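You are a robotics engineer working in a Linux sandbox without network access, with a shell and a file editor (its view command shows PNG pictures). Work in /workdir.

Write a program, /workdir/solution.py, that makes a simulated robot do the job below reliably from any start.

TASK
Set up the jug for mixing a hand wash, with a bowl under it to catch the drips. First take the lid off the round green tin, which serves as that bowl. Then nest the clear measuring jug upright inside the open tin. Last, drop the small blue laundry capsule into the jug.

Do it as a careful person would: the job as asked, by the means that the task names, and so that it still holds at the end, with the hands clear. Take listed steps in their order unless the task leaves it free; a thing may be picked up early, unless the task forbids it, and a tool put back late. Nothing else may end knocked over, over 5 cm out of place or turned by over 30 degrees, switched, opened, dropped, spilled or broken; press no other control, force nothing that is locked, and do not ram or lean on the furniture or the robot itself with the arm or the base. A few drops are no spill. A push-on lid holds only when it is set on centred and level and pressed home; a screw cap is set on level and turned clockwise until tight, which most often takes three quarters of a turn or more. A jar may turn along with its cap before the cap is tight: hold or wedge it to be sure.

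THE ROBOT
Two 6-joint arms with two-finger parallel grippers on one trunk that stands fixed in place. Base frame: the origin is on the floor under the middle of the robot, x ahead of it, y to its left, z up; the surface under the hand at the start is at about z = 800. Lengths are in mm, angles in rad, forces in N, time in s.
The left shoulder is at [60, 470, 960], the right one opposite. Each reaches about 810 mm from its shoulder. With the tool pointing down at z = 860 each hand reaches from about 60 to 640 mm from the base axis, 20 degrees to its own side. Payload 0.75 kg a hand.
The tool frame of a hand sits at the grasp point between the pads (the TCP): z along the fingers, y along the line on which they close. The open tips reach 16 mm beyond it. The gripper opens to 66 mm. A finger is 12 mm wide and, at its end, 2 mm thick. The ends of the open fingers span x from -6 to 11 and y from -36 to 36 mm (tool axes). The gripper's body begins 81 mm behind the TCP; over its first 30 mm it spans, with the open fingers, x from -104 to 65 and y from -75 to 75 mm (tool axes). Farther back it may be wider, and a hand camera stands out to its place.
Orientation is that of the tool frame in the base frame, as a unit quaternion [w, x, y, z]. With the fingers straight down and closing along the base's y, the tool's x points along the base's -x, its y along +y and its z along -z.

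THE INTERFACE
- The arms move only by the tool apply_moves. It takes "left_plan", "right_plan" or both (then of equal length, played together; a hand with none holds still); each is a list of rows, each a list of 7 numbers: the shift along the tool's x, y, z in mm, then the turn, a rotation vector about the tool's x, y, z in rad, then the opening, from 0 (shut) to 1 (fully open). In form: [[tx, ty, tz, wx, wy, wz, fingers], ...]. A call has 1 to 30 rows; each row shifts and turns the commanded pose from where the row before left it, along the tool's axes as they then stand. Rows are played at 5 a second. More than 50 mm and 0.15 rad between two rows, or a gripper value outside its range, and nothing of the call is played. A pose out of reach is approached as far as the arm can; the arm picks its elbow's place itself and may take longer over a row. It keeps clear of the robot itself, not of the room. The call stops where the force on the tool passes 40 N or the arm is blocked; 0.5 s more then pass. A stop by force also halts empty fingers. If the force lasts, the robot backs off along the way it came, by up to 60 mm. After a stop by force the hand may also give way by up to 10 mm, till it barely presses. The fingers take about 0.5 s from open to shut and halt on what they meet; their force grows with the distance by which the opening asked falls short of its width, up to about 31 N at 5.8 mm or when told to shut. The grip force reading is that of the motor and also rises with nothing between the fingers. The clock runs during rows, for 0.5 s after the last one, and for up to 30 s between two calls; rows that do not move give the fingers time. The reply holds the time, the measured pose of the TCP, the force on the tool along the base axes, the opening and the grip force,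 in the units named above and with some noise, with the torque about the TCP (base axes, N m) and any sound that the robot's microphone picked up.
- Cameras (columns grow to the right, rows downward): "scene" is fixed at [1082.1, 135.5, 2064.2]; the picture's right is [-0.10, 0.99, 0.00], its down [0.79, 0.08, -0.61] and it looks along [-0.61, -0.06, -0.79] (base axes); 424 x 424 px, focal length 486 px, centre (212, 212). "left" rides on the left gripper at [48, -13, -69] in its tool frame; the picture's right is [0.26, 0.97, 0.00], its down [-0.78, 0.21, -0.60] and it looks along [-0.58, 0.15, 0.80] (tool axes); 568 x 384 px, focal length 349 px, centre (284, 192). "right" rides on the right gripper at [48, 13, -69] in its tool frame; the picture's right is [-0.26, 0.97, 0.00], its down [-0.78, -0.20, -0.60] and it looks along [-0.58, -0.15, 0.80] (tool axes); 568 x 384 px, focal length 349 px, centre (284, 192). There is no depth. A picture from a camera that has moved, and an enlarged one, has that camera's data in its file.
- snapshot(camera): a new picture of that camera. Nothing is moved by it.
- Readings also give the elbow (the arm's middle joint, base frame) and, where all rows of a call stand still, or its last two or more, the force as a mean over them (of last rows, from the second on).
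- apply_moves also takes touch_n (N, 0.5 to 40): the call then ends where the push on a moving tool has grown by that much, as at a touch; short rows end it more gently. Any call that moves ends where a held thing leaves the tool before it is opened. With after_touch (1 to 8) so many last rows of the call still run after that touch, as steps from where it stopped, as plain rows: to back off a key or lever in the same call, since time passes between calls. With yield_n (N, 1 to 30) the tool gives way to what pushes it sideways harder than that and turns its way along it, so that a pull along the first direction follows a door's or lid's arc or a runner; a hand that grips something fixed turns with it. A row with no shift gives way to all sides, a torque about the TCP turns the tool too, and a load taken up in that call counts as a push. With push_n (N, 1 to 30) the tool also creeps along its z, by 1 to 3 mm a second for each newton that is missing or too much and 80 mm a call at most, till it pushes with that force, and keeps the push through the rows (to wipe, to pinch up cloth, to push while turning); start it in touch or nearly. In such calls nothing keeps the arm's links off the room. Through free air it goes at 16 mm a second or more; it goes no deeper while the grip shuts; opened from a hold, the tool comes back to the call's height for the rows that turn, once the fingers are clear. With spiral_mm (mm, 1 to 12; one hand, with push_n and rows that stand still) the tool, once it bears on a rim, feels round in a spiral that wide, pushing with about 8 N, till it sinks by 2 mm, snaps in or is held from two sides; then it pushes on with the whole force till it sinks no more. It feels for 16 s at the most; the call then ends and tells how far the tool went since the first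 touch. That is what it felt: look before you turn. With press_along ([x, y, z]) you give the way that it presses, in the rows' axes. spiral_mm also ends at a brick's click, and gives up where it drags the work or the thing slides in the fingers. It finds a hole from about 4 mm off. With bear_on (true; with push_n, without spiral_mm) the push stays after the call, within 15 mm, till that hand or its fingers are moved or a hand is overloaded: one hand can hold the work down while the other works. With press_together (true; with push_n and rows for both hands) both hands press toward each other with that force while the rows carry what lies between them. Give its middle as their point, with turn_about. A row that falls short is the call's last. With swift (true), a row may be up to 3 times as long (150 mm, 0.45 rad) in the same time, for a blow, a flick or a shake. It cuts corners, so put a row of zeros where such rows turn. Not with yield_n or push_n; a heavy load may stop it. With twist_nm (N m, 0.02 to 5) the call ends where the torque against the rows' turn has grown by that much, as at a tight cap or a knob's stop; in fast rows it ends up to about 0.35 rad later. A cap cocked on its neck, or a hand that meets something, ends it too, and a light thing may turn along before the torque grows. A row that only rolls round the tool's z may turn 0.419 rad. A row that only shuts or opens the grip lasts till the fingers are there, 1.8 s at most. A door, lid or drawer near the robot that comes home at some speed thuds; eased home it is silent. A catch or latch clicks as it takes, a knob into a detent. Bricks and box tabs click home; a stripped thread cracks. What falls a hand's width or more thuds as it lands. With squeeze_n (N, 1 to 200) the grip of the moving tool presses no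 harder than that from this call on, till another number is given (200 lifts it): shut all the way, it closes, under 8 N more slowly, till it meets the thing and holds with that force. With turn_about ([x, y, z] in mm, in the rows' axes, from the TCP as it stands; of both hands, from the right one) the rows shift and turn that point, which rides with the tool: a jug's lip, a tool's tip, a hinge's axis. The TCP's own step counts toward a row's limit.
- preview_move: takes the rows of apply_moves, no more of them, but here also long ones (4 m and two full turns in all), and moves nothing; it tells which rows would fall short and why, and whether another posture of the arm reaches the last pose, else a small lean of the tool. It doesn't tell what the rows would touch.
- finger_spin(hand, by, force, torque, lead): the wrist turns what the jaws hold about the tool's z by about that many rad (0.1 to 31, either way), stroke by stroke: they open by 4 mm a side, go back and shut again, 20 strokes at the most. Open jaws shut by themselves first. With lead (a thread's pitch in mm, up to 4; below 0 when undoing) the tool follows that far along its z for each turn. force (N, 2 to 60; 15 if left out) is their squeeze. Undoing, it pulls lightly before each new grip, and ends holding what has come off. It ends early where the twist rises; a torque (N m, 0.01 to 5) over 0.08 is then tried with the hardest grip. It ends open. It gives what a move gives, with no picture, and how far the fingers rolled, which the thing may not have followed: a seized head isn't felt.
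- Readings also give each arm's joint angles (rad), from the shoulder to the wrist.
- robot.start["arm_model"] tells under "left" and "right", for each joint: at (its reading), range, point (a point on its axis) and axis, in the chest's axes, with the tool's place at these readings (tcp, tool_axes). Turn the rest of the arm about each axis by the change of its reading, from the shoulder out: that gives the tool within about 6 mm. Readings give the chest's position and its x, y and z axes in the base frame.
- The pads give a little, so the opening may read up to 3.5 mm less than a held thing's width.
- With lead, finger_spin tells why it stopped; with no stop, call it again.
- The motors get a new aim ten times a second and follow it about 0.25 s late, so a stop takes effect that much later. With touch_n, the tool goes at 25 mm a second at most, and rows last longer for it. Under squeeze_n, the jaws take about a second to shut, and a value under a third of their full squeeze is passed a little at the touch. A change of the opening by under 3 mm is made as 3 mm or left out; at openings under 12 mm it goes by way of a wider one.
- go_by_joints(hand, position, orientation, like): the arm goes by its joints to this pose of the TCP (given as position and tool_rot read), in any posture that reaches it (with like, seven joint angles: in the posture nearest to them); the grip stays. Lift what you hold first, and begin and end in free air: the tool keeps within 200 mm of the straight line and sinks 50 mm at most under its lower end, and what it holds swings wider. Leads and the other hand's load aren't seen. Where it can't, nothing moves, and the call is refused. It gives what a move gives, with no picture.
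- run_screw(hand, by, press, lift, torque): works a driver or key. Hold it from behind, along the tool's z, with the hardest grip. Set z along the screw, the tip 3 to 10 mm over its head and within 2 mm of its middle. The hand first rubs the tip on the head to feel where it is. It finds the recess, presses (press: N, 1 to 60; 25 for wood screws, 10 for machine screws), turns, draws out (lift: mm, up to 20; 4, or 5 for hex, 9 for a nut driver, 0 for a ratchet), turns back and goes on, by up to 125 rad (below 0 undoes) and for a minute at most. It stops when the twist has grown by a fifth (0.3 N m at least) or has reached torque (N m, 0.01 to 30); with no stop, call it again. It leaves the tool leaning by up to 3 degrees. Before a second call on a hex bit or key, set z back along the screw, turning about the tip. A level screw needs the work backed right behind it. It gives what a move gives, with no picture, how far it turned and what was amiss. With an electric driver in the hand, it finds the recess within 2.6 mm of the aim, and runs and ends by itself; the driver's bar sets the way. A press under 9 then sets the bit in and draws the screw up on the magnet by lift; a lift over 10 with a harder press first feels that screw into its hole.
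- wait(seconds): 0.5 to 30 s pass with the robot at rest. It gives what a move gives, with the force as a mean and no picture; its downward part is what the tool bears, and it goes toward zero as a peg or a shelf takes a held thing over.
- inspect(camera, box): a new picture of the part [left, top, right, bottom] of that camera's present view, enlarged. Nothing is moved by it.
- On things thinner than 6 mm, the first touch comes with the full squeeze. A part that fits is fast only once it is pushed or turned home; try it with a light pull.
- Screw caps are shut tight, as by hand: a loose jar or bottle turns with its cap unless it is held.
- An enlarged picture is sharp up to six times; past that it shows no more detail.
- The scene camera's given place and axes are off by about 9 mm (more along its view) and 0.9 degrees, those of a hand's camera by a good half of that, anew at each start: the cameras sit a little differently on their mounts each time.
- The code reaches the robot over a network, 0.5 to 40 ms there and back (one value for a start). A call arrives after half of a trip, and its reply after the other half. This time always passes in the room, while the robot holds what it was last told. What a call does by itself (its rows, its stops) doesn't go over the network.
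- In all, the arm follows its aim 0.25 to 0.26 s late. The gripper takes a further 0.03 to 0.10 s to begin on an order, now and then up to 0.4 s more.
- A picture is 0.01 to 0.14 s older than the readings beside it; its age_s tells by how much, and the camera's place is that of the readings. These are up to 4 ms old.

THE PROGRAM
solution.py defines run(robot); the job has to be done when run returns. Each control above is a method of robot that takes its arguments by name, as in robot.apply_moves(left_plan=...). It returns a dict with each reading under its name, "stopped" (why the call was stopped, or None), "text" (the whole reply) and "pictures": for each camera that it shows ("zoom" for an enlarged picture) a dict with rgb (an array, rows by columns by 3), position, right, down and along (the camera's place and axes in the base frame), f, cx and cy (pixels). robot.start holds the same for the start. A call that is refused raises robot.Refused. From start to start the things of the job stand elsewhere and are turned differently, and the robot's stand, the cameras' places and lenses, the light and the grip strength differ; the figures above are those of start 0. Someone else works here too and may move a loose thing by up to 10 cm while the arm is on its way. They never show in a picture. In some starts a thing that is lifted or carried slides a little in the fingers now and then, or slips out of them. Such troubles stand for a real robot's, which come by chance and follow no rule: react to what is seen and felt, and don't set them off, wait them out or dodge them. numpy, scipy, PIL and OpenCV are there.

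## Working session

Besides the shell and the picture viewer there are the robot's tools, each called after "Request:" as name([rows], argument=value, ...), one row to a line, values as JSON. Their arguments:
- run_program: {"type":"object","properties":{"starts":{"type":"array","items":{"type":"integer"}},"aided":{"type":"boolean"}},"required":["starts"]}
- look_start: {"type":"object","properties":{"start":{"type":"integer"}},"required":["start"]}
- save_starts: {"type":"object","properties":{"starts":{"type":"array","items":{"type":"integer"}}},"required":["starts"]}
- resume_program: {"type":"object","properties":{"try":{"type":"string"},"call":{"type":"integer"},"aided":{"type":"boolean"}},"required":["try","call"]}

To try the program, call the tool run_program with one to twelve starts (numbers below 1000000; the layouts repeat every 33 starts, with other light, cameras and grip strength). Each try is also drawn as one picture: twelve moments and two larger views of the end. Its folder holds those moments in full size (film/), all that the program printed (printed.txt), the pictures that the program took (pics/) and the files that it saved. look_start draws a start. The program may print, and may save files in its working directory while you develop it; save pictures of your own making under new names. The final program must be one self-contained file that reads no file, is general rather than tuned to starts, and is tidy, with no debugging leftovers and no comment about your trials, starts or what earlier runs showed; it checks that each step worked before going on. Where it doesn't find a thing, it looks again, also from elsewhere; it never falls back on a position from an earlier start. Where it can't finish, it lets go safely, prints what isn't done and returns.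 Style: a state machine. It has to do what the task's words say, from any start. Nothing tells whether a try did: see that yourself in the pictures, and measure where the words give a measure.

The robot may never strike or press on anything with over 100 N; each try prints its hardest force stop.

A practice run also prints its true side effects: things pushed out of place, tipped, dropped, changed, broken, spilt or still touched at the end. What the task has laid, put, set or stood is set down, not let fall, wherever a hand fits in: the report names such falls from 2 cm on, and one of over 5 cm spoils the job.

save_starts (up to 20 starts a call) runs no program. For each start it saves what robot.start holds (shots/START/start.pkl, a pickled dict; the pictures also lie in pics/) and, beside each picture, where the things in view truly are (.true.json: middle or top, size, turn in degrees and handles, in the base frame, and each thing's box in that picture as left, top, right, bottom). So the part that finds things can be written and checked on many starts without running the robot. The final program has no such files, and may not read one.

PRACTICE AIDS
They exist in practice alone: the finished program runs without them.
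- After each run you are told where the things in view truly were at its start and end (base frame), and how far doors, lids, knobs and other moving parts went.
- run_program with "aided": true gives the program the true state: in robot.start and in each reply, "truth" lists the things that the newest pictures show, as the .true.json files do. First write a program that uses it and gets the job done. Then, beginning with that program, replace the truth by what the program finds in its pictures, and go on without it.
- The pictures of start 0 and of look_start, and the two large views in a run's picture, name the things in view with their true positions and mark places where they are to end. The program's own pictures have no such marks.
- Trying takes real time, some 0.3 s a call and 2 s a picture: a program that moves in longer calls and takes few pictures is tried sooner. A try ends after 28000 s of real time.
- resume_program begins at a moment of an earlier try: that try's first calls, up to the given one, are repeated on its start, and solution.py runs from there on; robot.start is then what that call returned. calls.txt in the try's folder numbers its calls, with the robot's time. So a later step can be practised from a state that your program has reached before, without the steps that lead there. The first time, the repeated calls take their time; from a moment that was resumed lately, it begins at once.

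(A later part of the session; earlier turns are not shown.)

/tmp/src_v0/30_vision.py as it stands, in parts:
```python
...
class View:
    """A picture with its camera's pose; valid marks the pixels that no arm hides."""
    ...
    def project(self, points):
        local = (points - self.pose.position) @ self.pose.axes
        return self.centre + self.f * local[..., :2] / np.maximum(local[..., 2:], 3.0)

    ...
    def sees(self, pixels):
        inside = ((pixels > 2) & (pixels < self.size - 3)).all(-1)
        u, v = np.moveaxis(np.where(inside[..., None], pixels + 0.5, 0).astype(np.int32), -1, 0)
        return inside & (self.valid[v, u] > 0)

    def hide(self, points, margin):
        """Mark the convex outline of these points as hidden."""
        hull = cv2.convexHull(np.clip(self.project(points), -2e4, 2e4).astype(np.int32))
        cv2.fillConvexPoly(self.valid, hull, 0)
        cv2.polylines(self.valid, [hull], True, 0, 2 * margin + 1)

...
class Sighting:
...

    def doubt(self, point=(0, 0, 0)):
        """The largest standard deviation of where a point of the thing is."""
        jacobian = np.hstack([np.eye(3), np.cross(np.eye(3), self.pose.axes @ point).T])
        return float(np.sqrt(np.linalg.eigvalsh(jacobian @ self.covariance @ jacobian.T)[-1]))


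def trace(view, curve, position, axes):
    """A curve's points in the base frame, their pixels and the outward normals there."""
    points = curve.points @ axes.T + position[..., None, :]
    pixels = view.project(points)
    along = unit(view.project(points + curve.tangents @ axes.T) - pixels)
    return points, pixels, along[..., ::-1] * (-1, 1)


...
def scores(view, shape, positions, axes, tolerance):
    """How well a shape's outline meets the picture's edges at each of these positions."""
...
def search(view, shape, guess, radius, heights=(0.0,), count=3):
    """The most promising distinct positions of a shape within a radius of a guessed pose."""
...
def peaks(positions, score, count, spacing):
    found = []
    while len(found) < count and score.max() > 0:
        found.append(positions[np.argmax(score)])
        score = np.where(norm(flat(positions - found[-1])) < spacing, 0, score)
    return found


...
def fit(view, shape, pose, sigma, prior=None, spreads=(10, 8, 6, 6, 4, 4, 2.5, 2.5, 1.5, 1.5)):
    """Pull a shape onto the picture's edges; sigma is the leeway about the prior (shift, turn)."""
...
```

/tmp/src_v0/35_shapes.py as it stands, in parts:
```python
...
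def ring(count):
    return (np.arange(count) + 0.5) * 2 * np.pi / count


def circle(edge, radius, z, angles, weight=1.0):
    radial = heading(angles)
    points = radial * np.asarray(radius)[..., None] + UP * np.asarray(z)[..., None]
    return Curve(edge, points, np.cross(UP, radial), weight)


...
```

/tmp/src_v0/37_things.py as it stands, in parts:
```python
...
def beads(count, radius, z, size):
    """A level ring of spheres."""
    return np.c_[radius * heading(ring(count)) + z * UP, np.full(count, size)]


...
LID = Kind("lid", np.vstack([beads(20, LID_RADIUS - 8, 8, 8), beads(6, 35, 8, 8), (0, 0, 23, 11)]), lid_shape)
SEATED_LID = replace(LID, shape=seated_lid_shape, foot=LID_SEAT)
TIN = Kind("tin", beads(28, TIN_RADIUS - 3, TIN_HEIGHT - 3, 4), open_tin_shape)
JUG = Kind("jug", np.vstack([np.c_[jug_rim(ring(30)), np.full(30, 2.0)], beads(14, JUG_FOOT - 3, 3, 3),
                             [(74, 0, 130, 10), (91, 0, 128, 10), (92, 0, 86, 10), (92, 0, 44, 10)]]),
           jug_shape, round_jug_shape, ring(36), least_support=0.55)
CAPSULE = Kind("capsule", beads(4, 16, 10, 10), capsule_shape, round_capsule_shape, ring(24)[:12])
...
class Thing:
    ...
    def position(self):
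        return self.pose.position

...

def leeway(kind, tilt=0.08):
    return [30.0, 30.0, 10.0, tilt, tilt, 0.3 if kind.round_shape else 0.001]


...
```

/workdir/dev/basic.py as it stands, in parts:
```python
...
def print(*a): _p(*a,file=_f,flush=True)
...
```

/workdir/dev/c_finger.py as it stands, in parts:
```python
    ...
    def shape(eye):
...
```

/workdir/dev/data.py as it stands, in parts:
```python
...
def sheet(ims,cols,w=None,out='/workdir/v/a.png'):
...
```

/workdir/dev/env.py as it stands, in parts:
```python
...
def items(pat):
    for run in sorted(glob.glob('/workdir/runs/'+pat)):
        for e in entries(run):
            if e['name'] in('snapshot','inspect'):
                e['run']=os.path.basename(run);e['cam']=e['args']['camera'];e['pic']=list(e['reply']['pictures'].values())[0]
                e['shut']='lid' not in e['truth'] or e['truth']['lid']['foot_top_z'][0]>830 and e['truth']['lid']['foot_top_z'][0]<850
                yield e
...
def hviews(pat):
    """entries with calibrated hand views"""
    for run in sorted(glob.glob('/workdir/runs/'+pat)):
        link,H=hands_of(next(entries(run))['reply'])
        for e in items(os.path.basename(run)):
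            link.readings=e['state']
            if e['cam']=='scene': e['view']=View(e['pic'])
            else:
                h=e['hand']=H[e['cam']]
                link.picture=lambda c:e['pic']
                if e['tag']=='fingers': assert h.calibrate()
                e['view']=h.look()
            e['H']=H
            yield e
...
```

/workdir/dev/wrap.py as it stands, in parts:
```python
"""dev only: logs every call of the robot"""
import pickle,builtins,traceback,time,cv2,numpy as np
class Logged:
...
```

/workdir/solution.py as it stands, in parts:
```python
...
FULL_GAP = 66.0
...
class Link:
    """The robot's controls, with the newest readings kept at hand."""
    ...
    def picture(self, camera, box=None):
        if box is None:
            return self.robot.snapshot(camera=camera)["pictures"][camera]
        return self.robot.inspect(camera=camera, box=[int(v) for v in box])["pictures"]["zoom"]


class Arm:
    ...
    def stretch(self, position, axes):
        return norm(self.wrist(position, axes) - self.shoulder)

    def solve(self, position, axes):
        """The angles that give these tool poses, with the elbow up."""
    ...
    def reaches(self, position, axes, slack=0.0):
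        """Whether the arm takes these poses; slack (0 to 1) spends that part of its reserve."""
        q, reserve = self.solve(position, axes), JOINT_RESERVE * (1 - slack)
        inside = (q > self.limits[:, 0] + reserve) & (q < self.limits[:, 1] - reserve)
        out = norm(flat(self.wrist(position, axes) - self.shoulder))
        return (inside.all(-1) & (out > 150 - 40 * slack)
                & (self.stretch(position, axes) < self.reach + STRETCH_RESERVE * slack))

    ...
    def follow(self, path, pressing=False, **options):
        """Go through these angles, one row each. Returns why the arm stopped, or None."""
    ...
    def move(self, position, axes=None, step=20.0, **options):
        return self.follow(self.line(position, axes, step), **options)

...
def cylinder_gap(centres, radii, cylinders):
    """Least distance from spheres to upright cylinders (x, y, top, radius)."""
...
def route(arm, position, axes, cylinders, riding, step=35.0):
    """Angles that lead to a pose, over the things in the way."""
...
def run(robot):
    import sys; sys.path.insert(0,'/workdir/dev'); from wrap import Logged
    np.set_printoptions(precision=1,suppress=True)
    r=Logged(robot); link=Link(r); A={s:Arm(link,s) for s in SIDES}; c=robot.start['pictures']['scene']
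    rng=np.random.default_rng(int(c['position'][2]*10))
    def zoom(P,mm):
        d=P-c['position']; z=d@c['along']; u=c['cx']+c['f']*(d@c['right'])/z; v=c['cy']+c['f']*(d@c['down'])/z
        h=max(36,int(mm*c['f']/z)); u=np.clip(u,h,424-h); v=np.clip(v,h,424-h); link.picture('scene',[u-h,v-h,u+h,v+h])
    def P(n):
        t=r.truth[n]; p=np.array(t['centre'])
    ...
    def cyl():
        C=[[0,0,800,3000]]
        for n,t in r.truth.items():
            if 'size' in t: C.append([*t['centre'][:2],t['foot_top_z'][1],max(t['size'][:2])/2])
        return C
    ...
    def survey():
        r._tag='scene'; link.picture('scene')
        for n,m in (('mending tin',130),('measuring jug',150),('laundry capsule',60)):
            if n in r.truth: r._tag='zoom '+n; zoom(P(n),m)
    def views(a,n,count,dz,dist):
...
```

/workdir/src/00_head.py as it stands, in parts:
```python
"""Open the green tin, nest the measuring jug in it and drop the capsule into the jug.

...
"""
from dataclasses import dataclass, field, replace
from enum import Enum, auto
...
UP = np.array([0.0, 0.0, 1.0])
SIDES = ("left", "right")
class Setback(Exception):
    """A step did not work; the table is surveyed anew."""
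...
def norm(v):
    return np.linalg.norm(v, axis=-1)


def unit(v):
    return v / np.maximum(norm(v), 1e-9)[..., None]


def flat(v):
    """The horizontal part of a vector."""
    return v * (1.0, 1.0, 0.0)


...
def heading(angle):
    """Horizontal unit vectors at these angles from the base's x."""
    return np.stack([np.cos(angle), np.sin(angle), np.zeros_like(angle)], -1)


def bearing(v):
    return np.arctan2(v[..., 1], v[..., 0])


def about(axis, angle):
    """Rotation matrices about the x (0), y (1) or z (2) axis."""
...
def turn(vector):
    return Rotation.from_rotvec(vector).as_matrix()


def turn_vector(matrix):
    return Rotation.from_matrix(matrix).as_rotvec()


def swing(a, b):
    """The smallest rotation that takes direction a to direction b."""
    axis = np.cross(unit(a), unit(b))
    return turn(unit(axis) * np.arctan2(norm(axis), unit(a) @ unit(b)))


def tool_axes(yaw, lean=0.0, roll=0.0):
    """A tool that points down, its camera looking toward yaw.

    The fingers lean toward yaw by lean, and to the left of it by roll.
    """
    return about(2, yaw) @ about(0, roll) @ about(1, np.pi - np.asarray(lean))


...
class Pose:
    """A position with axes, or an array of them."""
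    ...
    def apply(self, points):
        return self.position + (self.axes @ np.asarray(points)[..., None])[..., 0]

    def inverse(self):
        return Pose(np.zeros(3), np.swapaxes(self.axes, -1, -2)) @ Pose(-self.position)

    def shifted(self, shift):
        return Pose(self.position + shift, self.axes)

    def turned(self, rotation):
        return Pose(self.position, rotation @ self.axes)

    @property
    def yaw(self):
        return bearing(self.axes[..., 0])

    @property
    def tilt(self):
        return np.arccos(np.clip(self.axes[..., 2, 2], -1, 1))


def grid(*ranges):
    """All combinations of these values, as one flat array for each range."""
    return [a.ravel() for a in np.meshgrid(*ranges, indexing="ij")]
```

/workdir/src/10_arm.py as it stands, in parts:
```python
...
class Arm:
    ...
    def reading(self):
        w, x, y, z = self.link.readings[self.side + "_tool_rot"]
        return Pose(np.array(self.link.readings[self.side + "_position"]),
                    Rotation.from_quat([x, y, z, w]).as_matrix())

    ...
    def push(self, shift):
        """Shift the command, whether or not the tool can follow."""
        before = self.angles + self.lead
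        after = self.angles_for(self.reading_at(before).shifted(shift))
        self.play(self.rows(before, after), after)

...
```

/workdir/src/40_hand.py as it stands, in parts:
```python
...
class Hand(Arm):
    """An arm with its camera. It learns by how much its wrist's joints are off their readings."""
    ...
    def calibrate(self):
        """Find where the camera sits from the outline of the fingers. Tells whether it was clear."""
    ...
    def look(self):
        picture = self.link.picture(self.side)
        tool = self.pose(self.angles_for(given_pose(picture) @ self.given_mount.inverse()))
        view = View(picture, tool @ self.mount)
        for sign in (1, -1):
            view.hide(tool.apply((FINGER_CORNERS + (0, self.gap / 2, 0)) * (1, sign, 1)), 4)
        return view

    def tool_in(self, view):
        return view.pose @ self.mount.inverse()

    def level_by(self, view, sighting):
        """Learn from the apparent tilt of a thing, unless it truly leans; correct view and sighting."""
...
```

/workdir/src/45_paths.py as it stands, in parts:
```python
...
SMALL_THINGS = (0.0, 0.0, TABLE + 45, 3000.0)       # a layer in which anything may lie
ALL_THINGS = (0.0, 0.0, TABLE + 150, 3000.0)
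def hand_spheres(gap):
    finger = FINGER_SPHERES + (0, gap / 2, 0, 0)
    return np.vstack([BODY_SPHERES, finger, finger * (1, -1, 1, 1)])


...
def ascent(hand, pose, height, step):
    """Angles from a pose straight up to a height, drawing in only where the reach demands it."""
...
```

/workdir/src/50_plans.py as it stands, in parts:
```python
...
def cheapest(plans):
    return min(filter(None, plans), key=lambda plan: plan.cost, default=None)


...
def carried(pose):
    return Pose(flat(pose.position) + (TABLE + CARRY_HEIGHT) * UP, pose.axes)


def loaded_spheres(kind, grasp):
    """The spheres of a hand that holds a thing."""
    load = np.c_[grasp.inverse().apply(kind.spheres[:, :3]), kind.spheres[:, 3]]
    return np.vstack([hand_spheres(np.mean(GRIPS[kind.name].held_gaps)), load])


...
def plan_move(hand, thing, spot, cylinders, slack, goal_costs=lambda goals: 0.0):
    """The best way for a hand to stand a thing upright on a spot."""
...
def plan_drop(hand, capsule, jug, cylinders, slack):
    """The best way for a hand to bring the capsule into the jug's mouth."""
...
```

```bash
cd /workdir && cat > src/60_bench.py <<'E'


# ---------------------------------------------------------------- looking at the table

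WORK_AREA = ((190, 710), (-640, 640))
CELL = 10
SEARCH_RADIUS = 130.0
LOOKOUT_HEIGHT = TABLE + 220        # least height of a hand that does not know what is under it


def table_points(spacing):
    x, y = grid(*(np.arange(low, high + 1, spacing) for low, high in WORK_AREA))
    return np.c_[x, y, np.full(len(x), TABLE)]


CELLS = table_points(CELL).reshape(-1, np.ptp(WORK_AREA[1]) // CELL + 1, 3)


def rest_pose(hand, yaw=0.0, lean=0.0):
    axes = tool_axes(yaw, lean)
    return Pose(hand.shoulder + (220, 30 * np.sign(hand.shoulder[1]), 390) + hand.last * axes[:, 2], axes)


def lookout(hand, place):
    """The best pose from which a hand's camera looks down on a place, and its cost."""
    spin, slant, distance = grid(ring(16), np.linspace(0, 0.9, 10), (335.0, 375.0, 420.0, 480.0))
    sight = tool_axes(bearing(place - hand.shoulder), slant) @ about(2, spin)
    cameras = Pose(flat(place) + TABLE * UP - distance[:, None] * sight[..., 2], sight @ about(0, -0.1))
    tools = cameras @ hand.mount.inverse()
    q = hand.solve(tools)
    costs = 6 * slant ** 2 + 0.006 * distance + 0.1 * abs(q - hand.angles).sum(-1)
    costs[~hand.reaches(q) | (tools.position[:, 2] < LOOKOUT_HEIGHT)] = np.inf
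    return tools[np.argmin(costs)], costs.min()


def outline(place, radius, height):
    return np.vstack([flat(place) + beads(16, radius, TABLE + z, 0)[:, :3] for z in (0, height)])


class Bench:
    """The things on the table as last seen, and the empty hands' moves over them."""

    def __init__(self, link):
        self.link = link
        self.hands = [Hand(link, side) for side in SIDES]
        self.things = {}
        self.views = []             # (hand, view) since the survey began
        self.scene = None
        self.front = np.inf         # the table is known to come this near to the robot

    def cylinders(self, but=None):
        return np.vstack([np.empty((0, 4))] + [t.cylinders for name, t in self.things.items() if name != but])

    def go(self, hand, pose, layer=ALL_THINGS):
        """Bring a hand to a pose, over the things; the other hand makes way first."""
        for other in self.hands:
            if other is not hand:
                self.park(other)
        self.fly(hand, pose, layer)

    def fly(self, hand, pose, layer=ALL_THINGS):
        cylinders = np.vstack([self.cylinders(), layer])
        hand.follow(route(hand, hand.tool, pose, cylinders, hand_spheres(hand.gap))[0])

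    def park(self, hand):
        if norm(hand.tool.position - rest_pose(hand).position) > 40:
            self.fly(hand, rest_pose(hand))

    def forget_views(self):
        self.views, self.scene = [], None

    def look_at(self, place):
        hand, (pose, cost) = min(((h, lookout(h, place)) for h in self.hands), key=lambda option: option[1][1])
        if not np.isfinite(cost):
            raise Setback("no hand can look there")
        self.go(hand, pose)
        self.views.append((hand, hand.look()))
        return self.views[-1]

    def view_of(self, place, kind):
        """A view that shows a thing at this place well: one of this survey, or else a new one."""
        for hand, view in self.views:
            steep = unit(view.pose.position - place)[2] > 0.9
            if steep and view.sees(view.project(outline(place, kind.radius + 30, kind.height))).mean() > 0.9:
                return hand, view
        return self.look_at(place)

    def places(self, kinds):
        """Where to look for a thing: where it was, where the scene camera suggests, everywhere."""
        last = self.things.get(kinds[0].name)
        if last:
            yield last.position
        if self.scene is None:
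            for hand in self.hands:
                self.park(hand)
            self.scene = View(self.link.picture("scene"))
        points = table_points(6)
        score = np.max([scores(self.scene, kind.round_shape or kind.shape, points + kind.foot * UP, np.eye(3), 1)
                        for kind in kinds], 0)
        hints = peaks(points, score * (score > 0.3), 2, 90.0)
        yield from hints
        near = last.position if last else points.mean(0)
        sweep = np.stack(grid((330.0, 510.0), np.linspace(-475, 475, 6), TABLE), -1)
        yield from sweep[np.argsort(norm(sweep - near))]

    def sight(self, kinds, place, radius):
        hand, view = self.view_of(place, kinds[0])
        found = [(sighting, kind) for kind in kinds if (sighting := locate(view, kind, place, radius))]
        if not found:
            return None, None
        sighting, kind = max(found, key=lambda option: option[0].merit)
        if kind is not CAPSULE:
            hand.level_by(view, sighting)
        return sighting, kind

    def find(self, *kinds):
        """Find a thing that may look like any of these kinds."""
        for place in self.places(kinds):
            sighting, kind = self.sight(kinds, place, SEARCH_RADIUS)
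            if sighting and sighting.seen < 0.7:
                sighting, kind = self.sight(kinds, sighting.pose.position, 50.0)
            if sighting:
                self.things[kind.name] = Thing(kind, sighting.pose)
                return self.things[kind.name]
        raise Setback(f"the {kinds[0].name} is nowhere to be seen")

    def floor_plan(self):
        """Which cells of the table were seen bare, and which were seen and never bare."""
        bare, seen = np.zeros((2, *CELLS.shape[:2]), bool)
        for _, view in self.views:
            view = copy(view)
            view.valid = view.valid.copy()
            for thing in self.things.values():
                view.hide(outline(thing.position, thing.kind.radius + 12, thing.kind.foot + thing.kind.height), 2)
            pixels = view.project(CELLS)
            shown = view.sees(pixels) & (CELLS[..., 0] > self.front) & (unit(view.pose.position - CELLS)[..., 2] > 0.6)
            if shown.sum() < 100:
                continue
            colour = cv2.remap(cv2.GaussianBlur(view.rgb, (0, 0), 3).astype(np.float32),
                               pixels.astype(np.float32), None, cv2.INTER_LINEAR)
            light = np.log(colour.mean(-1) + 30)
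            odd = shown & ((light > np.percentile(light[shown], 35) + 0.42)
                           | (np.ptp(colour, axis=-1) > 0.3 * (colour.max(-1) + 20)))
            odd = cv2.dilate(odd.astype(np.uint8), np.ones((3, 3))) > 0
            bare |= shown & ~odd
            seen |= shown | odd
        return bare, seen & ~bare

    def spots(self, thing):
        """Spots with room for a thing, the best first, and whether each was seen to be bare."""
        bare, cluttered = self.floor_plan()
        radius = thing.kind.radius
        disc = cv2.getStructuringElement(cv2.MORPH_ELLIPSE, (2 * round(radius / CELL) - 1,) * 2).astype(np.float32)
        unknown = cv2.filter2D((~bare).astype(np.float32), -1, disc / disc.sum())
        room = CELL * cv2.distanceTransform((~cluttered).astype(np.uint8), cv2.DIST_L2, 5).clip(0, 50) - radius
        usable = (room > 0) & (CELLS[..., 0] > self.front + radius - CELL)
        costs = 0.15 * norm(flat(CELLS - thing.position)) + 15 * unknown - 0.5 * np.minimum(room, 30)
        for other in self.things.values():
            if other is not thing:
                room = cylinder_gap(CELLS[..., None, :], radius, other.cylinders)
                usable &= (room > 25) & (norm(flat(CELLS - other.position)) > other.kind.radius)
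                costs -= np.minimum(room, 45) if other.kind is TIN else 0.7 * np.minimum(room, 100)
        spots, costs, unknown = (a[::2, ::2][usable[::2, ::2]] for a in (CELLS, costs, unknown))
        return [(spots[i], unknown[i] < 0.04) for i in np.argsort(costs)]

    def plan_aside(self, thing, planner):
        """A plan to put a thing on the best bare spot for which the planner has one."""
        looked = []
        for _ in range(8):
            plan, is_bare = next(((plan, is_bare) for spot, is_bare in self.spots(thing)
                                  if (plan := planner(spot))), (None, True))
            if is_bare or any(norm(plan.goal.position - place) < 30 for place in looked):
                return plan
            looked.append(plan.goal.position)
            self.look_at(plan.goal.position)
        return None
E
cat > src/70_errand.py <<'E'


# ---------------------------------------------------------------- handling

class Errand:
    """One thing's way from where it lies to where it is let go."""

    def __init__(self, bench, plan):
        self.bench, self.plan = bench, plan
        self.hand, self.grip, self.kind = plan.hand, plan.grip, plan.thing.kind
        self.grasp = plan.grasp
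        self.holding = False

    def watch(self, name, radius):
        """Measure a thing anew from the hand; gives its pose and the tool's."""
        thing, view = self.bench.things[name], self.hand.look()
        sighting = track(view, thing, radius)
        if sighting is None:
            raise Setback(f"the {name} is no longer where it was")
        if thing.kind is not CAPSULE:
            self.hand.level_by(view, sighting)
        self.bench.things[name] = Thing(thing.kind, sighting.pose)
        return sighting.pose, self.hand.tool_in(view)

    def steer(self, name, relative, heights, tolerance):
        """Come down in stages to a pose relative to a thing, looking after every move."""
        pose, tool = self.watch(name, 28.0)
        for height in heights:
            for attempt in range(6):
                self.hand.move((pose @ relative).shifted(height * UP), 10.0)
                pose, tool = self.watch(name, 12.0)
                miss = (pose @ relative).position + height * UP - tool.position
                miss = miss @ about(2, bearing(tool.axes[:, 1]) + np.pi / 2)
                if (abs(miss) < np.array(tolerance) * (1 + height / 25 + attempt / 6)).all():
                    break
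            else:
                raise Setback(f"the hand does not settle over the {name}")
        return pose.inverse() @ tool

    def pick_up(self):
        hand, grip = self.hand, self.grip
        self.bench.go(hand, (self.plan.thing.pose @ self.grasp).shifted(HOVER * UP), SMALL_THINGS)
        hand.grip(grip.open_gap)
        self.steer(self.kind.name, self.grasp, (38.0, 8.0, 0.0), grip.tolerance)
        self.origin = self.bench.things[self.kind.name].pose
        hand.grip(0.0, 6, squeeze_n=grip.squeeze)
        self.holding = True
        self.check_hold()
        hand.move(hand.tool.shifted(18 * UP), 5.0)
        self.check_hold()

    def check_hold(self):
        least, most = self.grip.held_gaps
        self.holding = self.holding and least < self.hand.gap < most
        if not self.holding:
            raise Setback(f"the {self.kind.name} is not in the fingers")

    def watch_load(self):
        """Measure how the thing sits in the fingers now."""
        self.check_hold()
        view = self.hand.look()
        tool = self.hand.tool_in(view)
        sighting = track_held(view, LID if self.kind is SEATED_LID else self.kind, tool, self.grasp)
        if sighting:
            self.grasp = sighting.pose.inverse() @ tool
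        return view

    def bring(self, pose, step=14.0):
        """Move the held thing to a pose, setting it upright as far as the reach allows."""
        planned = (pose @ self.plan.grasp).axes
        righting = turn_vector(swing(planned @ self.grasp.axes[2], UP))
        for share in (1.0, 0.5, 0.0):
            tool = Pose(pose.position, turn(share * righting) @ planned @ self.grasp.axes.T) @ self.grasp
            if self.hand.reaches(self.hand.solve(tool), 0.95):
                break
        self.hand.move(tool, step)
        self.check_hold()

    def carry(self):
        self.watch_load()
        self.bring(carried(Pose(self.origin.position, about(2, self.origin.yaw))))
        self.bring(carried(self.plan.goal), 20.0)

    def set_down(self, pose):
        """Lower the thing until it stands, let go and rise."""
        hand = self.hand
        self.watch_load()
        self.bring(pose.shifted(9 * UP), 8.0)
        pressed = 0.0
        for _ in range(10):
            height = hand.reading.position[2]
            hand.push(-3 * UP)
            pressed = max(pressed + 3 - (height - hand.reading.position[2]), 0)
            if pressed > 4:
                break
        hand.push(0.7 * pressed * UP)
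        self.bench.things[self.kind.name] = Thing(self.kind, pose)
        self.let_go()

    def let_go(self):
        self.hand.grip(max(self.grip.open_gap - 10, self.hand.gap + 12), 4, squeeze_n=200)
        self.holding = False
        self.hand.follow(ascent(self.hand, self.hand.tool, self.hand.tool.position[2] + HOVER, 10.0))
        self.hand.grip(FULL_GAP)

    def put_aside(self):
        self.pick_up()
        self.carry()
        self.set_down(self.plan.goal)

    def nest(self):
        self.pick_up()
        self.carry()
        for height in (CARRY_HEIGHT, 45.0):
            for attempt in range(6):
                view = self.watch_load()
                sighting = track(view, self.bench.things["tin"], 28.0)
                if sighting is None:
                    raise Setback("the tin is not under the jug")
                self.bench.things["tin"] = Thing(TIN, sighting.pose)
                goal = Pose(flat(sighting.pose.position) + (TABLE + TIN_FLOOR) * UP, self.plan.goal.axes)
                jug = self.hand.tool_in(view) @ self.grasp.inverse()
                if norm(flat(jug.position - goal.position)) < 5 + attempt:
                    break
                self.bring(goal.shifted((height - TIN_FLOOR) * UP), 8.0)
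            else:
                raise Setback("the jug does not settle over the tin")
            if height == CARRY_HEIGHT:
                self.bring(goal.shifted((45.0 - TIN_FLOOR) * UP), 8.0)
        self.set_down(goal)

    def drop(self):
        self.pick_up()
        hand, tool = self.hand, self.plan.goal @ self.plan.grasp
        relative = self.bench.things["jug"].pose.inverse() @ tool
        cylinders = np.vstack([self.bench.cylinders(but="capsule"), SMALL_THINGS])
        hand.follow(route(hand, hand.tool, tool.shifted(HOVER * UP), cylinders,
                          loaded_spheres(CAPSULE, self.grasp), 25.0)[0])
        self.check_hold()
        self.steer("jug", relative, (35.0, 0.0), (4.0, 4.0, 5.0))
        self.bench.things["capsule"] = Thing(CAPSULE, self.bench.things["jug"].pose)
        self.let_go()

    def break_off(self):
        """Put a held thing back, and take the open hand away."""
        least, most = self.grip.held_gaps
        if self.holding and least < self.hand.gap < most:
            back = Pose(self.origin.position, about(2, self.origin.yaw))
            riding = loaded_spheres(self.kind, self.grasp)
            self.hand.follow(route(self.hand, self.hand.tool, (back @ self.grasp).shifted(25 * UP),
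                                   self.bench.cylinders(but=self.kind.name), riding, 20.0)[0])
            self.set_down(back)
        else:
            self.let_go()
E
cat > src/80_job.py <<'E'


# ---------------------------------------------------------------- the job

class State(Enum):
    PREPARE = auto()
    SURVEY = auto()
    OPEN_TIN = auto()
    NEST_JUG = auto()
    PASS_JUG = auto()
    FREE_CAPSULE = auto()
    DROP_CAPSULE = auto()
    RECOVER = auto()
    WITHDRAW = auto()
    END = auto()


STEPS = {State.OPEN_TIN: "take the lid off the tin",
         State.NEST_JUG: "nest the jug in the tin",
         State.DROP_CAPSULE: "drop the capsule into the jug"}
SLACKS = (0.0, 0.5, 0.9)
MOST_SURVEYS = 16
MOST_SETBACKS = 14


class Job:
    """The state machine: each state's method returns the next state."""

    def __init__(self, robot):
        self.robot = robot
        self.bench = Bench(Link(robot))
        self.errand = None
        self.undone = list(STEPS)
        self.surveys = self.setbacks = 0
        self.capsule_freed = False

    def run(self):
        state = State.PREPARE
        while state is not State.END:
            try:
                state = getattr(self, state.name.lower())()
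            except (Setback, self.robot.Refused) as trouble:
                print(f"{state.name}: {trouble}")
                self.setbacks += 1
                state = State.RECOVER if self.setbacks < MOST_SETBACKS + 4 else State.END
        for step in self.undone:
            print(f"Not done: {STEPS[step]}.")

    def prepare(self):
        """Calibrate each hand's camera on its fingers, with something light behind them."""
        for hand in self.bench.hands:
            self.bench.park(hand)
        for hand in self.bench.hands:
            hand.grip(FULL_GAP)
            for yaw, lean in ((0.0, 0.9), (0.0, 1.2), (0.7, 0.9), (-0.7, 0.9), (0.0, 0.3)):
                self.bench.fly(hand, rest_pose(hand, yaw, lean))
                if hand.calibrate():
                    break
        return State.SURVEY

    def survey(self):
        """Find all things, and choose the first step that is not done."""
        bench = self.bench
        bench.forget_views()
        self.surveys += 1
        lid = bench.find(SEATED_LID, LID)
        if lid.kind is SEATED_LID:
            tin = bench.things["tin"] = Thing(TIN, Pose(flat(lid.position) + TABLE * UP))
        else:
            tin = bench.find(TIN)
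        jug, capsule = bench.find(JUG), bench.find(CAPSULE)
        if self.surveys == 1 or not np.isfinite(bench.front):
            bench.front = min(tin.position[0] - TIN_RADIUS, jug.position[0] - JUG_FOOT)
        done = {State.OPEN_TIN: lid.kind is LID,
                State.NEST_JUG: norm(flat(jug.position - tin.position)) < 32 and jug.pose.tilt < 0.12,
                State.DROP_CAPSULE: norm(flat(capsule.position - jug.position)) < JUG_FOOT - 5}
        self.undone = [step for step in STEPS if not done[step]]
        return self.undone[0] if self.undone and self.surveys < MOST_SURVEYS else State.WITHDRAW

    def open_tin(self):
        lid = self.bench.things["lid"]
        cylinders = np.vstack([self.bench.things[name].cylinders for name in ("jug", "capsule")])
        for slack in SLACKS:
            plan = self.bench.plan_aside(lid, lambda spot: cheapest(
                plan_move(hand, lid, spot, cylinders, slack) for hand in self.bench.hands))
            if plan:
                return self.carry_out(plan, Errand.put_aside)
        raise Setback("there is no spot for the lid within reach")

    def nest_jug(self):
        plan = self.plan_nesting(self.bench.things["jug"], SLACKS[:2])
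        if plan is None:
            return State.PASS_JUG
        if not self.capsule_freed and not self.plan_dropping(self.bench.things["capsule"], Thing(JUG, plan.goal), SLACKS[:1]):
            return State.FREE_CAPSULE
        return self.carry_out(plan, Errand.nest)

    def pass_jug(self):
        """No hand reaches both the jug and the tin: stand the jug where one does."""
        jug = self.bench.things["jug"]
        return self.relay(jug, lambda moved: self.plan_nesting(moved, SLACKS[:1]), 1.0)

    def free_capsule(self):
        """The capsule lies where it can't be fetched from: lay it where it can."""
        self.capsule_freed = True
        things = self.bench.things
        nested = things["jug"] if State.NEST_JUG not in self.undone else Thing(JUG, self.plan_nesting(things["jug"], SLACKS).goal)
        return self.relay(things["capsule"], lambda moved: self.plan_dropping(moved, nested, SLACKS[:1]), 5.0)

    def drop_capsule(self):
        plan = self.plan_dropping(self.bench.things["capsule"], self.bench.things["jug"], SLACKS)
        return self.carry_out(plan, Errand.drop) if plan else State.FREE_CAPSULE

    def recover(self):
        if self.errand:
            self.errand.break_off()
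            self.errand = None
        return State.SURVEY if self.setbacks < MOST_SETBACKS else State.WITHDRAW

    def withdraw(self):
        for hand in self.bench.hands:
            self.bench.park(hand)
        return State.END

    def carry_out(self, plan, action):
        self.errand = Errand(self.bench, plan)
        action(self.errand)
        self.errand = None
        return State.SURVEY

    def plan_nesting(self, jug, slacks):
        tin, capsule = self.bench.things["tin"], self.bench.things["capsule"]
        spot = flat(tin.position) + (TABLE + TIN_FLOOR) * UP

        def crowding(goals):
            return 4 * np.maximum(1 - norm(flat(goals.apply((HANDLE_REACH, 0, 0)) - capsule.position)) / 180, 0)

        plans = (cheapest(plan_move(hand, jug, spot, self.bench.cylinders(but="jug"), slack, crowding)
                          for hand in self.bench.hands) for slack in slacks)
        return next(filter(None, plans), None)

    def plan_dropping(self, capsule, jug, slacks):
        cylinders = np.vstack([jug.cylinders] + [self.bench.things[name].cylinders for name in ("tin", "lid")])
        plans = (cheapest(plan_drop(hand, capsule, jug, cylinders, slack) for hand in self.bench.hands)
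                 for slack in slacks)
        return next(filter(None, plans), None)

    def relay(self, thing, plan_next, fair_cost):
        """Put a thing down on a spot from which the next step has a plan."""
        cylinders = self.bench.cylinders(but=thing.kind.name)

        def planner(spot, slack, most_cost):
            plan = cheapest(plan_move(hand, thing, spot, cylinders, slack) for hand in self.bench.hands)
            following = plan and plan_next(Thing(thing.kind, plan.goal))
            return plan if following and following.cost < most_cost else None

        for slack in SLACKS:
            for most_cost in (fair_cost, np.inf):
                plan = self.bench.plan_aside(thing, lambda spot: planner(spot, slack, most_cost))
                if plan:
                    return self.carry_out(plan, Errand.put_aside)
        raise Setback(f"the {thing.kind.name} is out of reach")


def run(robot):
    Job(robot).run()
E
python3 - <<'E'
s=open('/workdir/src/37_things.py').read()
a=s.index('def leeway')
s=s[:a]+'''def leeway(kind, tilt):
    """How freely a fit may shift and turn a thing."""
    tilt = 0.02 if kind is CAPSULE else tilt
    return [30.0, 30.0, 10.0, tilt, tilt, 0.3 if kind.round_shape else 0.001]


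def best_of(sightings, kind):
    clear = [s for s in sightings if s.support > kind.least_support and s.seen > 0.25]
    return max(clear, key=lambda sighting: sighting.merit, default=None)


def locate(view, kind, place, radius):
    """A clear sighting of a thing of unknown yaw that stands within a radius of a place."""
    guess = Pose(flat(place) + (TABLE + kind.foot) * UP)
    sightings = []
    for pose in search(view, kind.round_shape or kind.shape, guess, radius, (-7, 2, 11)):
        if kind.round_shape:
            pose = fit(view, kind.round_shape, pose, leeway(kind, 0.08)).pose
            turned = [pose @ Pose(np.zeros(3), about(2, yaw)) for yaw in kind.yaws]
            pose = max(turned, key=lambda p: scores(view, kind.shape, p.position[None], p.axes, 1)[0])
        sightings.append(fit(view, kind.shape, pose, leeway(kind, 0.08)))
    return best_of([s for s in sightings if -18 < s.pose.position[2] - guess.position[2] < 28], kind)


def track(view, thing, radius):
    """A clear sighting of a thing within a radius of where it is expected."""
    guesses = [thing.pose] + search(view, thing.kind.shape, thing.pose, radius, (-5, 0, 5), count=2)
    sightings = [fit(view, thing.kind.shape, pose, leeway(thing.kind, 0.04), thing.pose) for pose in guesses]
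    return best_of([s for s in sightings if norm(s.pose.position - thing.position) < radius], thing.kind)


def track_held(view, kind, tool, grasp):
    """A clear sighting of a held thing, which may have slid and swivelled between the pads."""
    slides = np.stack(grid(np.arange(-12, 13, 2), (-2, 0, 2), np.arange(-6, 19, 2)), -1) @ tool.axes.T
    guesses = []
    for angle in np.linspace(-0.5, 0.5, 33):
        pose = tool @ Pose(np.zeros(3), about(1, angle)) @ grasp.inverse()
        score = scores(view, kind.shape, pose.position + slides, pose.axes, 4)
        guesses.append((score.max(), pose.shifted(slides[np.argmax(score)])))
    guesses.sort(key=lambda guess: -guess[0])
    poses = [tool @ grasp.inverse()] + [pose for _, pose in guesses[:3]]
    return best_of([fit(view, kind.shape, pose, leeway(kind, 0.08)) for pose in poses], kind)
'''
open('/workdir/src/37_things.py','w').write(s)
s=open('/workdir/src/30_vision.py').read()
a=s.index('    def doubt');b=s.index('\n\ndef trace')
s=s[:a]+'''    @property
    def merit(self):
        return self.support * min(self.seen + 0.3, 1)
'''+s[b:]
open('/workdir/src/30_vision.py','w').write(s)
s=open('/workdir/src/00_head.py').read()
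s=s.replace("from dataclasses","from copy import copy\nfrom dataclasses")
open('/workdir/src/00_head.py','w').write(s)
E
cat > dev/t_debug.py <<'E'


# ---- dev instrumentation
_plain_run = run
def run(robot):
    import sys,os,time,pickle,traceback; sys.path.insert(0,'/workdir/dev'); from wrap import Logged
    np.set_printoptions(precision=1,suppress=True,linewidth=200)
    G=globals(); r=Logged(robot); os.makedirs('dbg',exist_ok=True); cnt=[0]
    NAMES={'lid':'lid','tin':'mending tin','jug':'measuring jug','capsule':'laundry capsule'}
    def truth(kind):
        t=r.truth.get(NAMES[kind.name]) or (r.truth.get('mending tin') if kind.name=='lid' else None)
        if not t or 'yaw' not in t: return None
        p=np.array([*t['centre'][:2],t['foot_top_z'][0]+(46 if t['name']!=NAMES[kind.name] else 0)])
        return p-14*heading(np.radians(t['yaw'])) if kind.name=='jug' else p
    last={}
    b0=G['best_of']
    def best(ss,kind): ss=list(ss); last['s']=ss; return b0(ss,kind)
    G['best_of']=best
    def spy(name,getkind):
        f=G[name]
        def g(view,*a,**k):
            t=time.process_time(); last['s']=[]; s=f(view,*a,**k); kind=getkind(a); x=s or max(last['s'],key=lambda s:s.merit,default=None); cnt[0]+=1
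            im=(255*(view.rgb/255.)**0.75).astype(np.uint8); T=truth(kind)
            if x:
                for c in kind.shape(x.pose.inverse().apply(view.pose.position)):
                    px=trace(view,c,x.pose.position,x.pose.axes)[1]
                    for p,w,b in zip(px,c.weight*np.ones(len(px)),view.sees(px)):
                        if w>0 and b: cv2.circle(im,(int(p[0]*8),int(p[1]*8)),12,(255,0,0) if s else (255,0,255),-1,cv2.LINE_AA,3)
            msg=f"{name} {kind.name}{int(kind.foot)} "+(f"{'ok' if s else 'NO'} {x.support:.2f}/{x.seen:.2f}" if x else 'NONE')
            cv2.putText(im,f"{cnt[0]} {msg}",(3,18),0,0.6,(255,255,0),2); cv2.imwrite(f'dbg/{cnt[0]:03d}.jpg',im[...,::-1])
            pickle.dump((r.n,name,(view.pose.position,view.pose.axes),cv2.imencode('.png',view.valid)[1],[(('T',z.kind.name,z.kind.foot,z.pose.position,z.pose.axes) if isinstance(z,Thing) else ('K',z.name,z.foot) if isinstance(z,Kind) else ('P',z.position,z.axes) if isinstance(z,Pose) else ('V',z)) for z in a],getattr(view,'n',0)),open(f'dbg/{cnt[0]:03d}.pk','wb'))
            r.say(f' #{cnt[0]}',msg,*((x.pose.position,'tilt %.1f yaw %.0f'%(np.degrees(x.pose.tilt),np.degrees(x.pose.yaw)),*(('err',x.pose.position-T) if T is not None else ())) if x else ()),'%.1fs'%(time.process_time()-t))
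            return s
        G[name]=g
    for n in ('locate','track','track_held','locate_leaning'):
        if n in G: spy(n,lambda a:getattr(a[0],'kind',a[0]))
    def after(cls,name,fn,before=None):
        f=getattr(cls,name)
        def g(self,*a,**k):
            if before: before(self,*a,**k)
            x=f(self,*a,**k)
            if fn: fn(self,x,*a,**k)
            return x
        setattr(cls,name,g)
    after(Hand,'look',lambda s,v:setattr(v,'n',r.n))
    after(Hand,'calibrate',lambda s,x:r.say('calib',s.side,x,s.mount.position-s.given_mount.position))
    after(Hand,'move',lambda s,x,p,*a:r.say('  move',s.side[0],p.position,'miss',s.tool.position-p.position,'F',s.force,'gap',s.gap,'str',int(s.stretch(s.angles))))
    after(Hand,'push',lambda s,x,d:r.say('  push',d[2].round(1),s.tool.position,'F',s.force))
    after(Hand,'grip',lambda s,x,*a,**k:r.say('  grip',a[0],s.gap,s.tool.position))
    after(Bench,'fly',lambda s,x,h,p,*a:r.say('  fly',h.side[0],p.position,'miss',h.tool.position-p.position,'q',h.angles))
    def plan(s,p,a):
        T=p.thing.pose@p.grasp; r.say('PLAN',a.__name__,p.thing.kind.name,p.hand.side,'cost %.1f lean %.2f az %.0f'%(p.cost,np.arcsin(-T.axes[2,0]),np.degrees(bearing(p.grasp.position))),'goal',p.goal.position,'q',p.hand.solve(T),'offs',np.degrees(p.hand.offsets))
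    after(Job,'carry_out',None,plan)
    def fp(s,x):
        cv2.imwrite(f'dbg/map{r.n:03d}.png',cv2.resize(np.dstack([x[0]*0,x[0]*160,x[1]*255]).astype(np.uint8)[::-1,::-1],None,fx=5,fy=5,interpolation=0))
    after(Bench,'floor_plan',fp)
    for st in State:
        if st is not State.END: after(Job,st.name.lower(),None,lambda s,n=st.name:r.say('STATE',n,'t=%.0f'%r.state['clock']))
    G['print']=lambda *a:(r.say('PRINT',*a),__import__('builtins').print(*a))
    if 'dev_hook' in G: dev_hook(r,after)
    try: _plain_run(r)
    except Exception: r.say(traceback.format_exc()); raise
    r.say('END t=%.0f'%r.state['clock'])
E
cat > dev/dbg.py <<'E'
import sys,glob,cv2,numpy as np
sys.path.insert(0,'/workdir/dev');from data import sheet
# usage: dbg.py cols width run:ids ...   (ids like 3,5-9)
ims=[]
for a in sys.argv[3:]:
    run,ids=a.split(':');d=sorted(glob.glob('/workdir/runs/'+run))[-1]
    for t in ids.split(','):
        lo,_,hi=t.partition('-')
        for i in range(int(lo),int(hi or lo)+1):
            im=cv2.imread(f'{d}/dbg/{i:03d}.jpg')
            if im is not None: ims.append(im[...,::-1])
sheet(ims,int(sys.argv[1]),int(sys.argv[2]))
E
cat src/*.py dev/t_debug.py > solution.py; python3 -c "import solution"
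```

```text
(no output)
```

Request:
run_program(starts=[0,4], aided=true)

```text
start 0: the program ran to its end; ended at 455 s after 275 calls; force stops 0; side effects: none; picture: runs/010_start0/film.png
truly, at the start (base frame, mm): mending tin middle [370.0, -344.0, 830.0], turned -90.0 degrees; measuring jug middle [317.0, -125.0, 872.0], turned 135.0 degrees; laundry capsule middle [485.0, -98.0, 809.0], turned 50.0 degrees; lid middle [370.0, -344.0, 863.0], turned -90.0 degrees; reflector strip middle [570.0, 460.0, 800.0], its own corners [[563.0, 531.0, 800.0], [553.0, 391.0, 800.0], [577.0, 389.0, 800.0], [587.0, 529.0, 800.0]], 100% lying open; chevron reflector middle [554.0, -430.0, 800.0], its own corners [[527.0, -392.0, 800.0], [527.0, -468.0, 800.0], [590.0, -430.0, 800.0], [590.0, -430.0, 800.0]], 100% lying open
truly, at the end (base frame, mm): mending tin middle [370.0, -344.0, 830.0], turned -90.0 degrees; measuring jug middle [365.0, -329.0, 876.0], turned 128.0 degrees; laundry capsule middle [360.0, -334.0, 817.0], turned -87.0 degrees; lid middle [365.0, -541.0, 817.0], turned -91.0 degrees; pressing cloth middle [463.0, 699.0, 801.0], its own corners [[296.0, 816.0, 801.0], [299.0, 592.0, 801.0], [619.0, 591.0, 801.0], [616.0, 815.0, 801.0]], 100% lying open
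DROP_CAPSULE: the jug is no longer where it was
DROP_CAPSULE: the jug is no longer where it was
DROP_CAPSULE: the jug is no longer where it was
DROP_CAPSULE: the jug is no longer where it was

start 4: the program ran to its end; ended at 1108 s after 618 calls; force stops 0; side effects: none; picture: runs/010_start4/film.png
truly, at the start (base frame, mm): mending tin middle [320.0, -86.0, 830.0], turned -90.0 degrees; measuring jug middle [301.0, 183.0, 872.0], turned 85.0 degrees; laundry capsule middle [432.0, 130.0, 809.0], turned -162.0 degrees; lid middle [320.0, -86.0, 863.0], turned -90.0 degrees; thread spool middle [420.0, 314.0, 821.0], turned -90.0 degrees
truly, at the end (base frame, mm): mending tin middle [320.0, -86.0, 830.0], turned -90.0 degrees; measuring jug middle [315.0, -80.0, 876.0], turned 107.0 degrees; laundry capsule middle [434.0, 109.0, 809.0], turned -155.0 degrees; thread spool middle [420.0, 314.0, 821.0], turned -90.0 degrees; lid middle [367.0, -277.0, 817.0], turned -96.0 degrees; dial middle [520.0, -690.0, 848.0], turned to 0.0 degrees (shut 0.0, open 355.0); lint roller middle [260.0, -750.0, 826.0], turned -78.0 degrees; chevron reflector middle [504.0, -380.0, 800.0], its own corners [[477.0, -342.0, 800.0], [477.0, -418.0, 800.0], [540.0, -380.0, 800.0], [540.0, -380.0, 800.0]], 100% lying open; pencil middle [420.0, -730.0, 804.0], turned -81.0 degrees; ruler middle [360.0, -750.0, 801.0], turned -94.0 degrees; kitchen timer middle [520.0, -690.0, 817.0], turned -102.0 degrees
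truly, parts that move: dial turns from 0 (shut) to 355 (open) degrees: 0 at the start, 0 to 0 on the way, 0 at the end
NEST_JUG: the jug is no longer where it was
DROP_CAPSULE: the jug is no longer where it was
DROP_CAPSULE: the jug is no longer where it was
DROP_CAPSULE: the jug is no longer where it was
DROP_CAPSULE: the jug is no longer where it was
DROP_CAPSULE: the jug is no longer where it was
DROP_CAPSULE: the jug is no longer where it was
DROP_CAPSULE: the jug is no longer where it was
DROP_CAPSULE: the jug is no longer where it was
DROP_CAPSULE: the jug is no longer where it was
DROP_CAPSULE: the jug is no longer where it was
DROP_CAPSULE: the jug is no longer where it was
DROP_CAPSULE: the jug is no longer where it was
Not done: drop the capsule into the jug.
```

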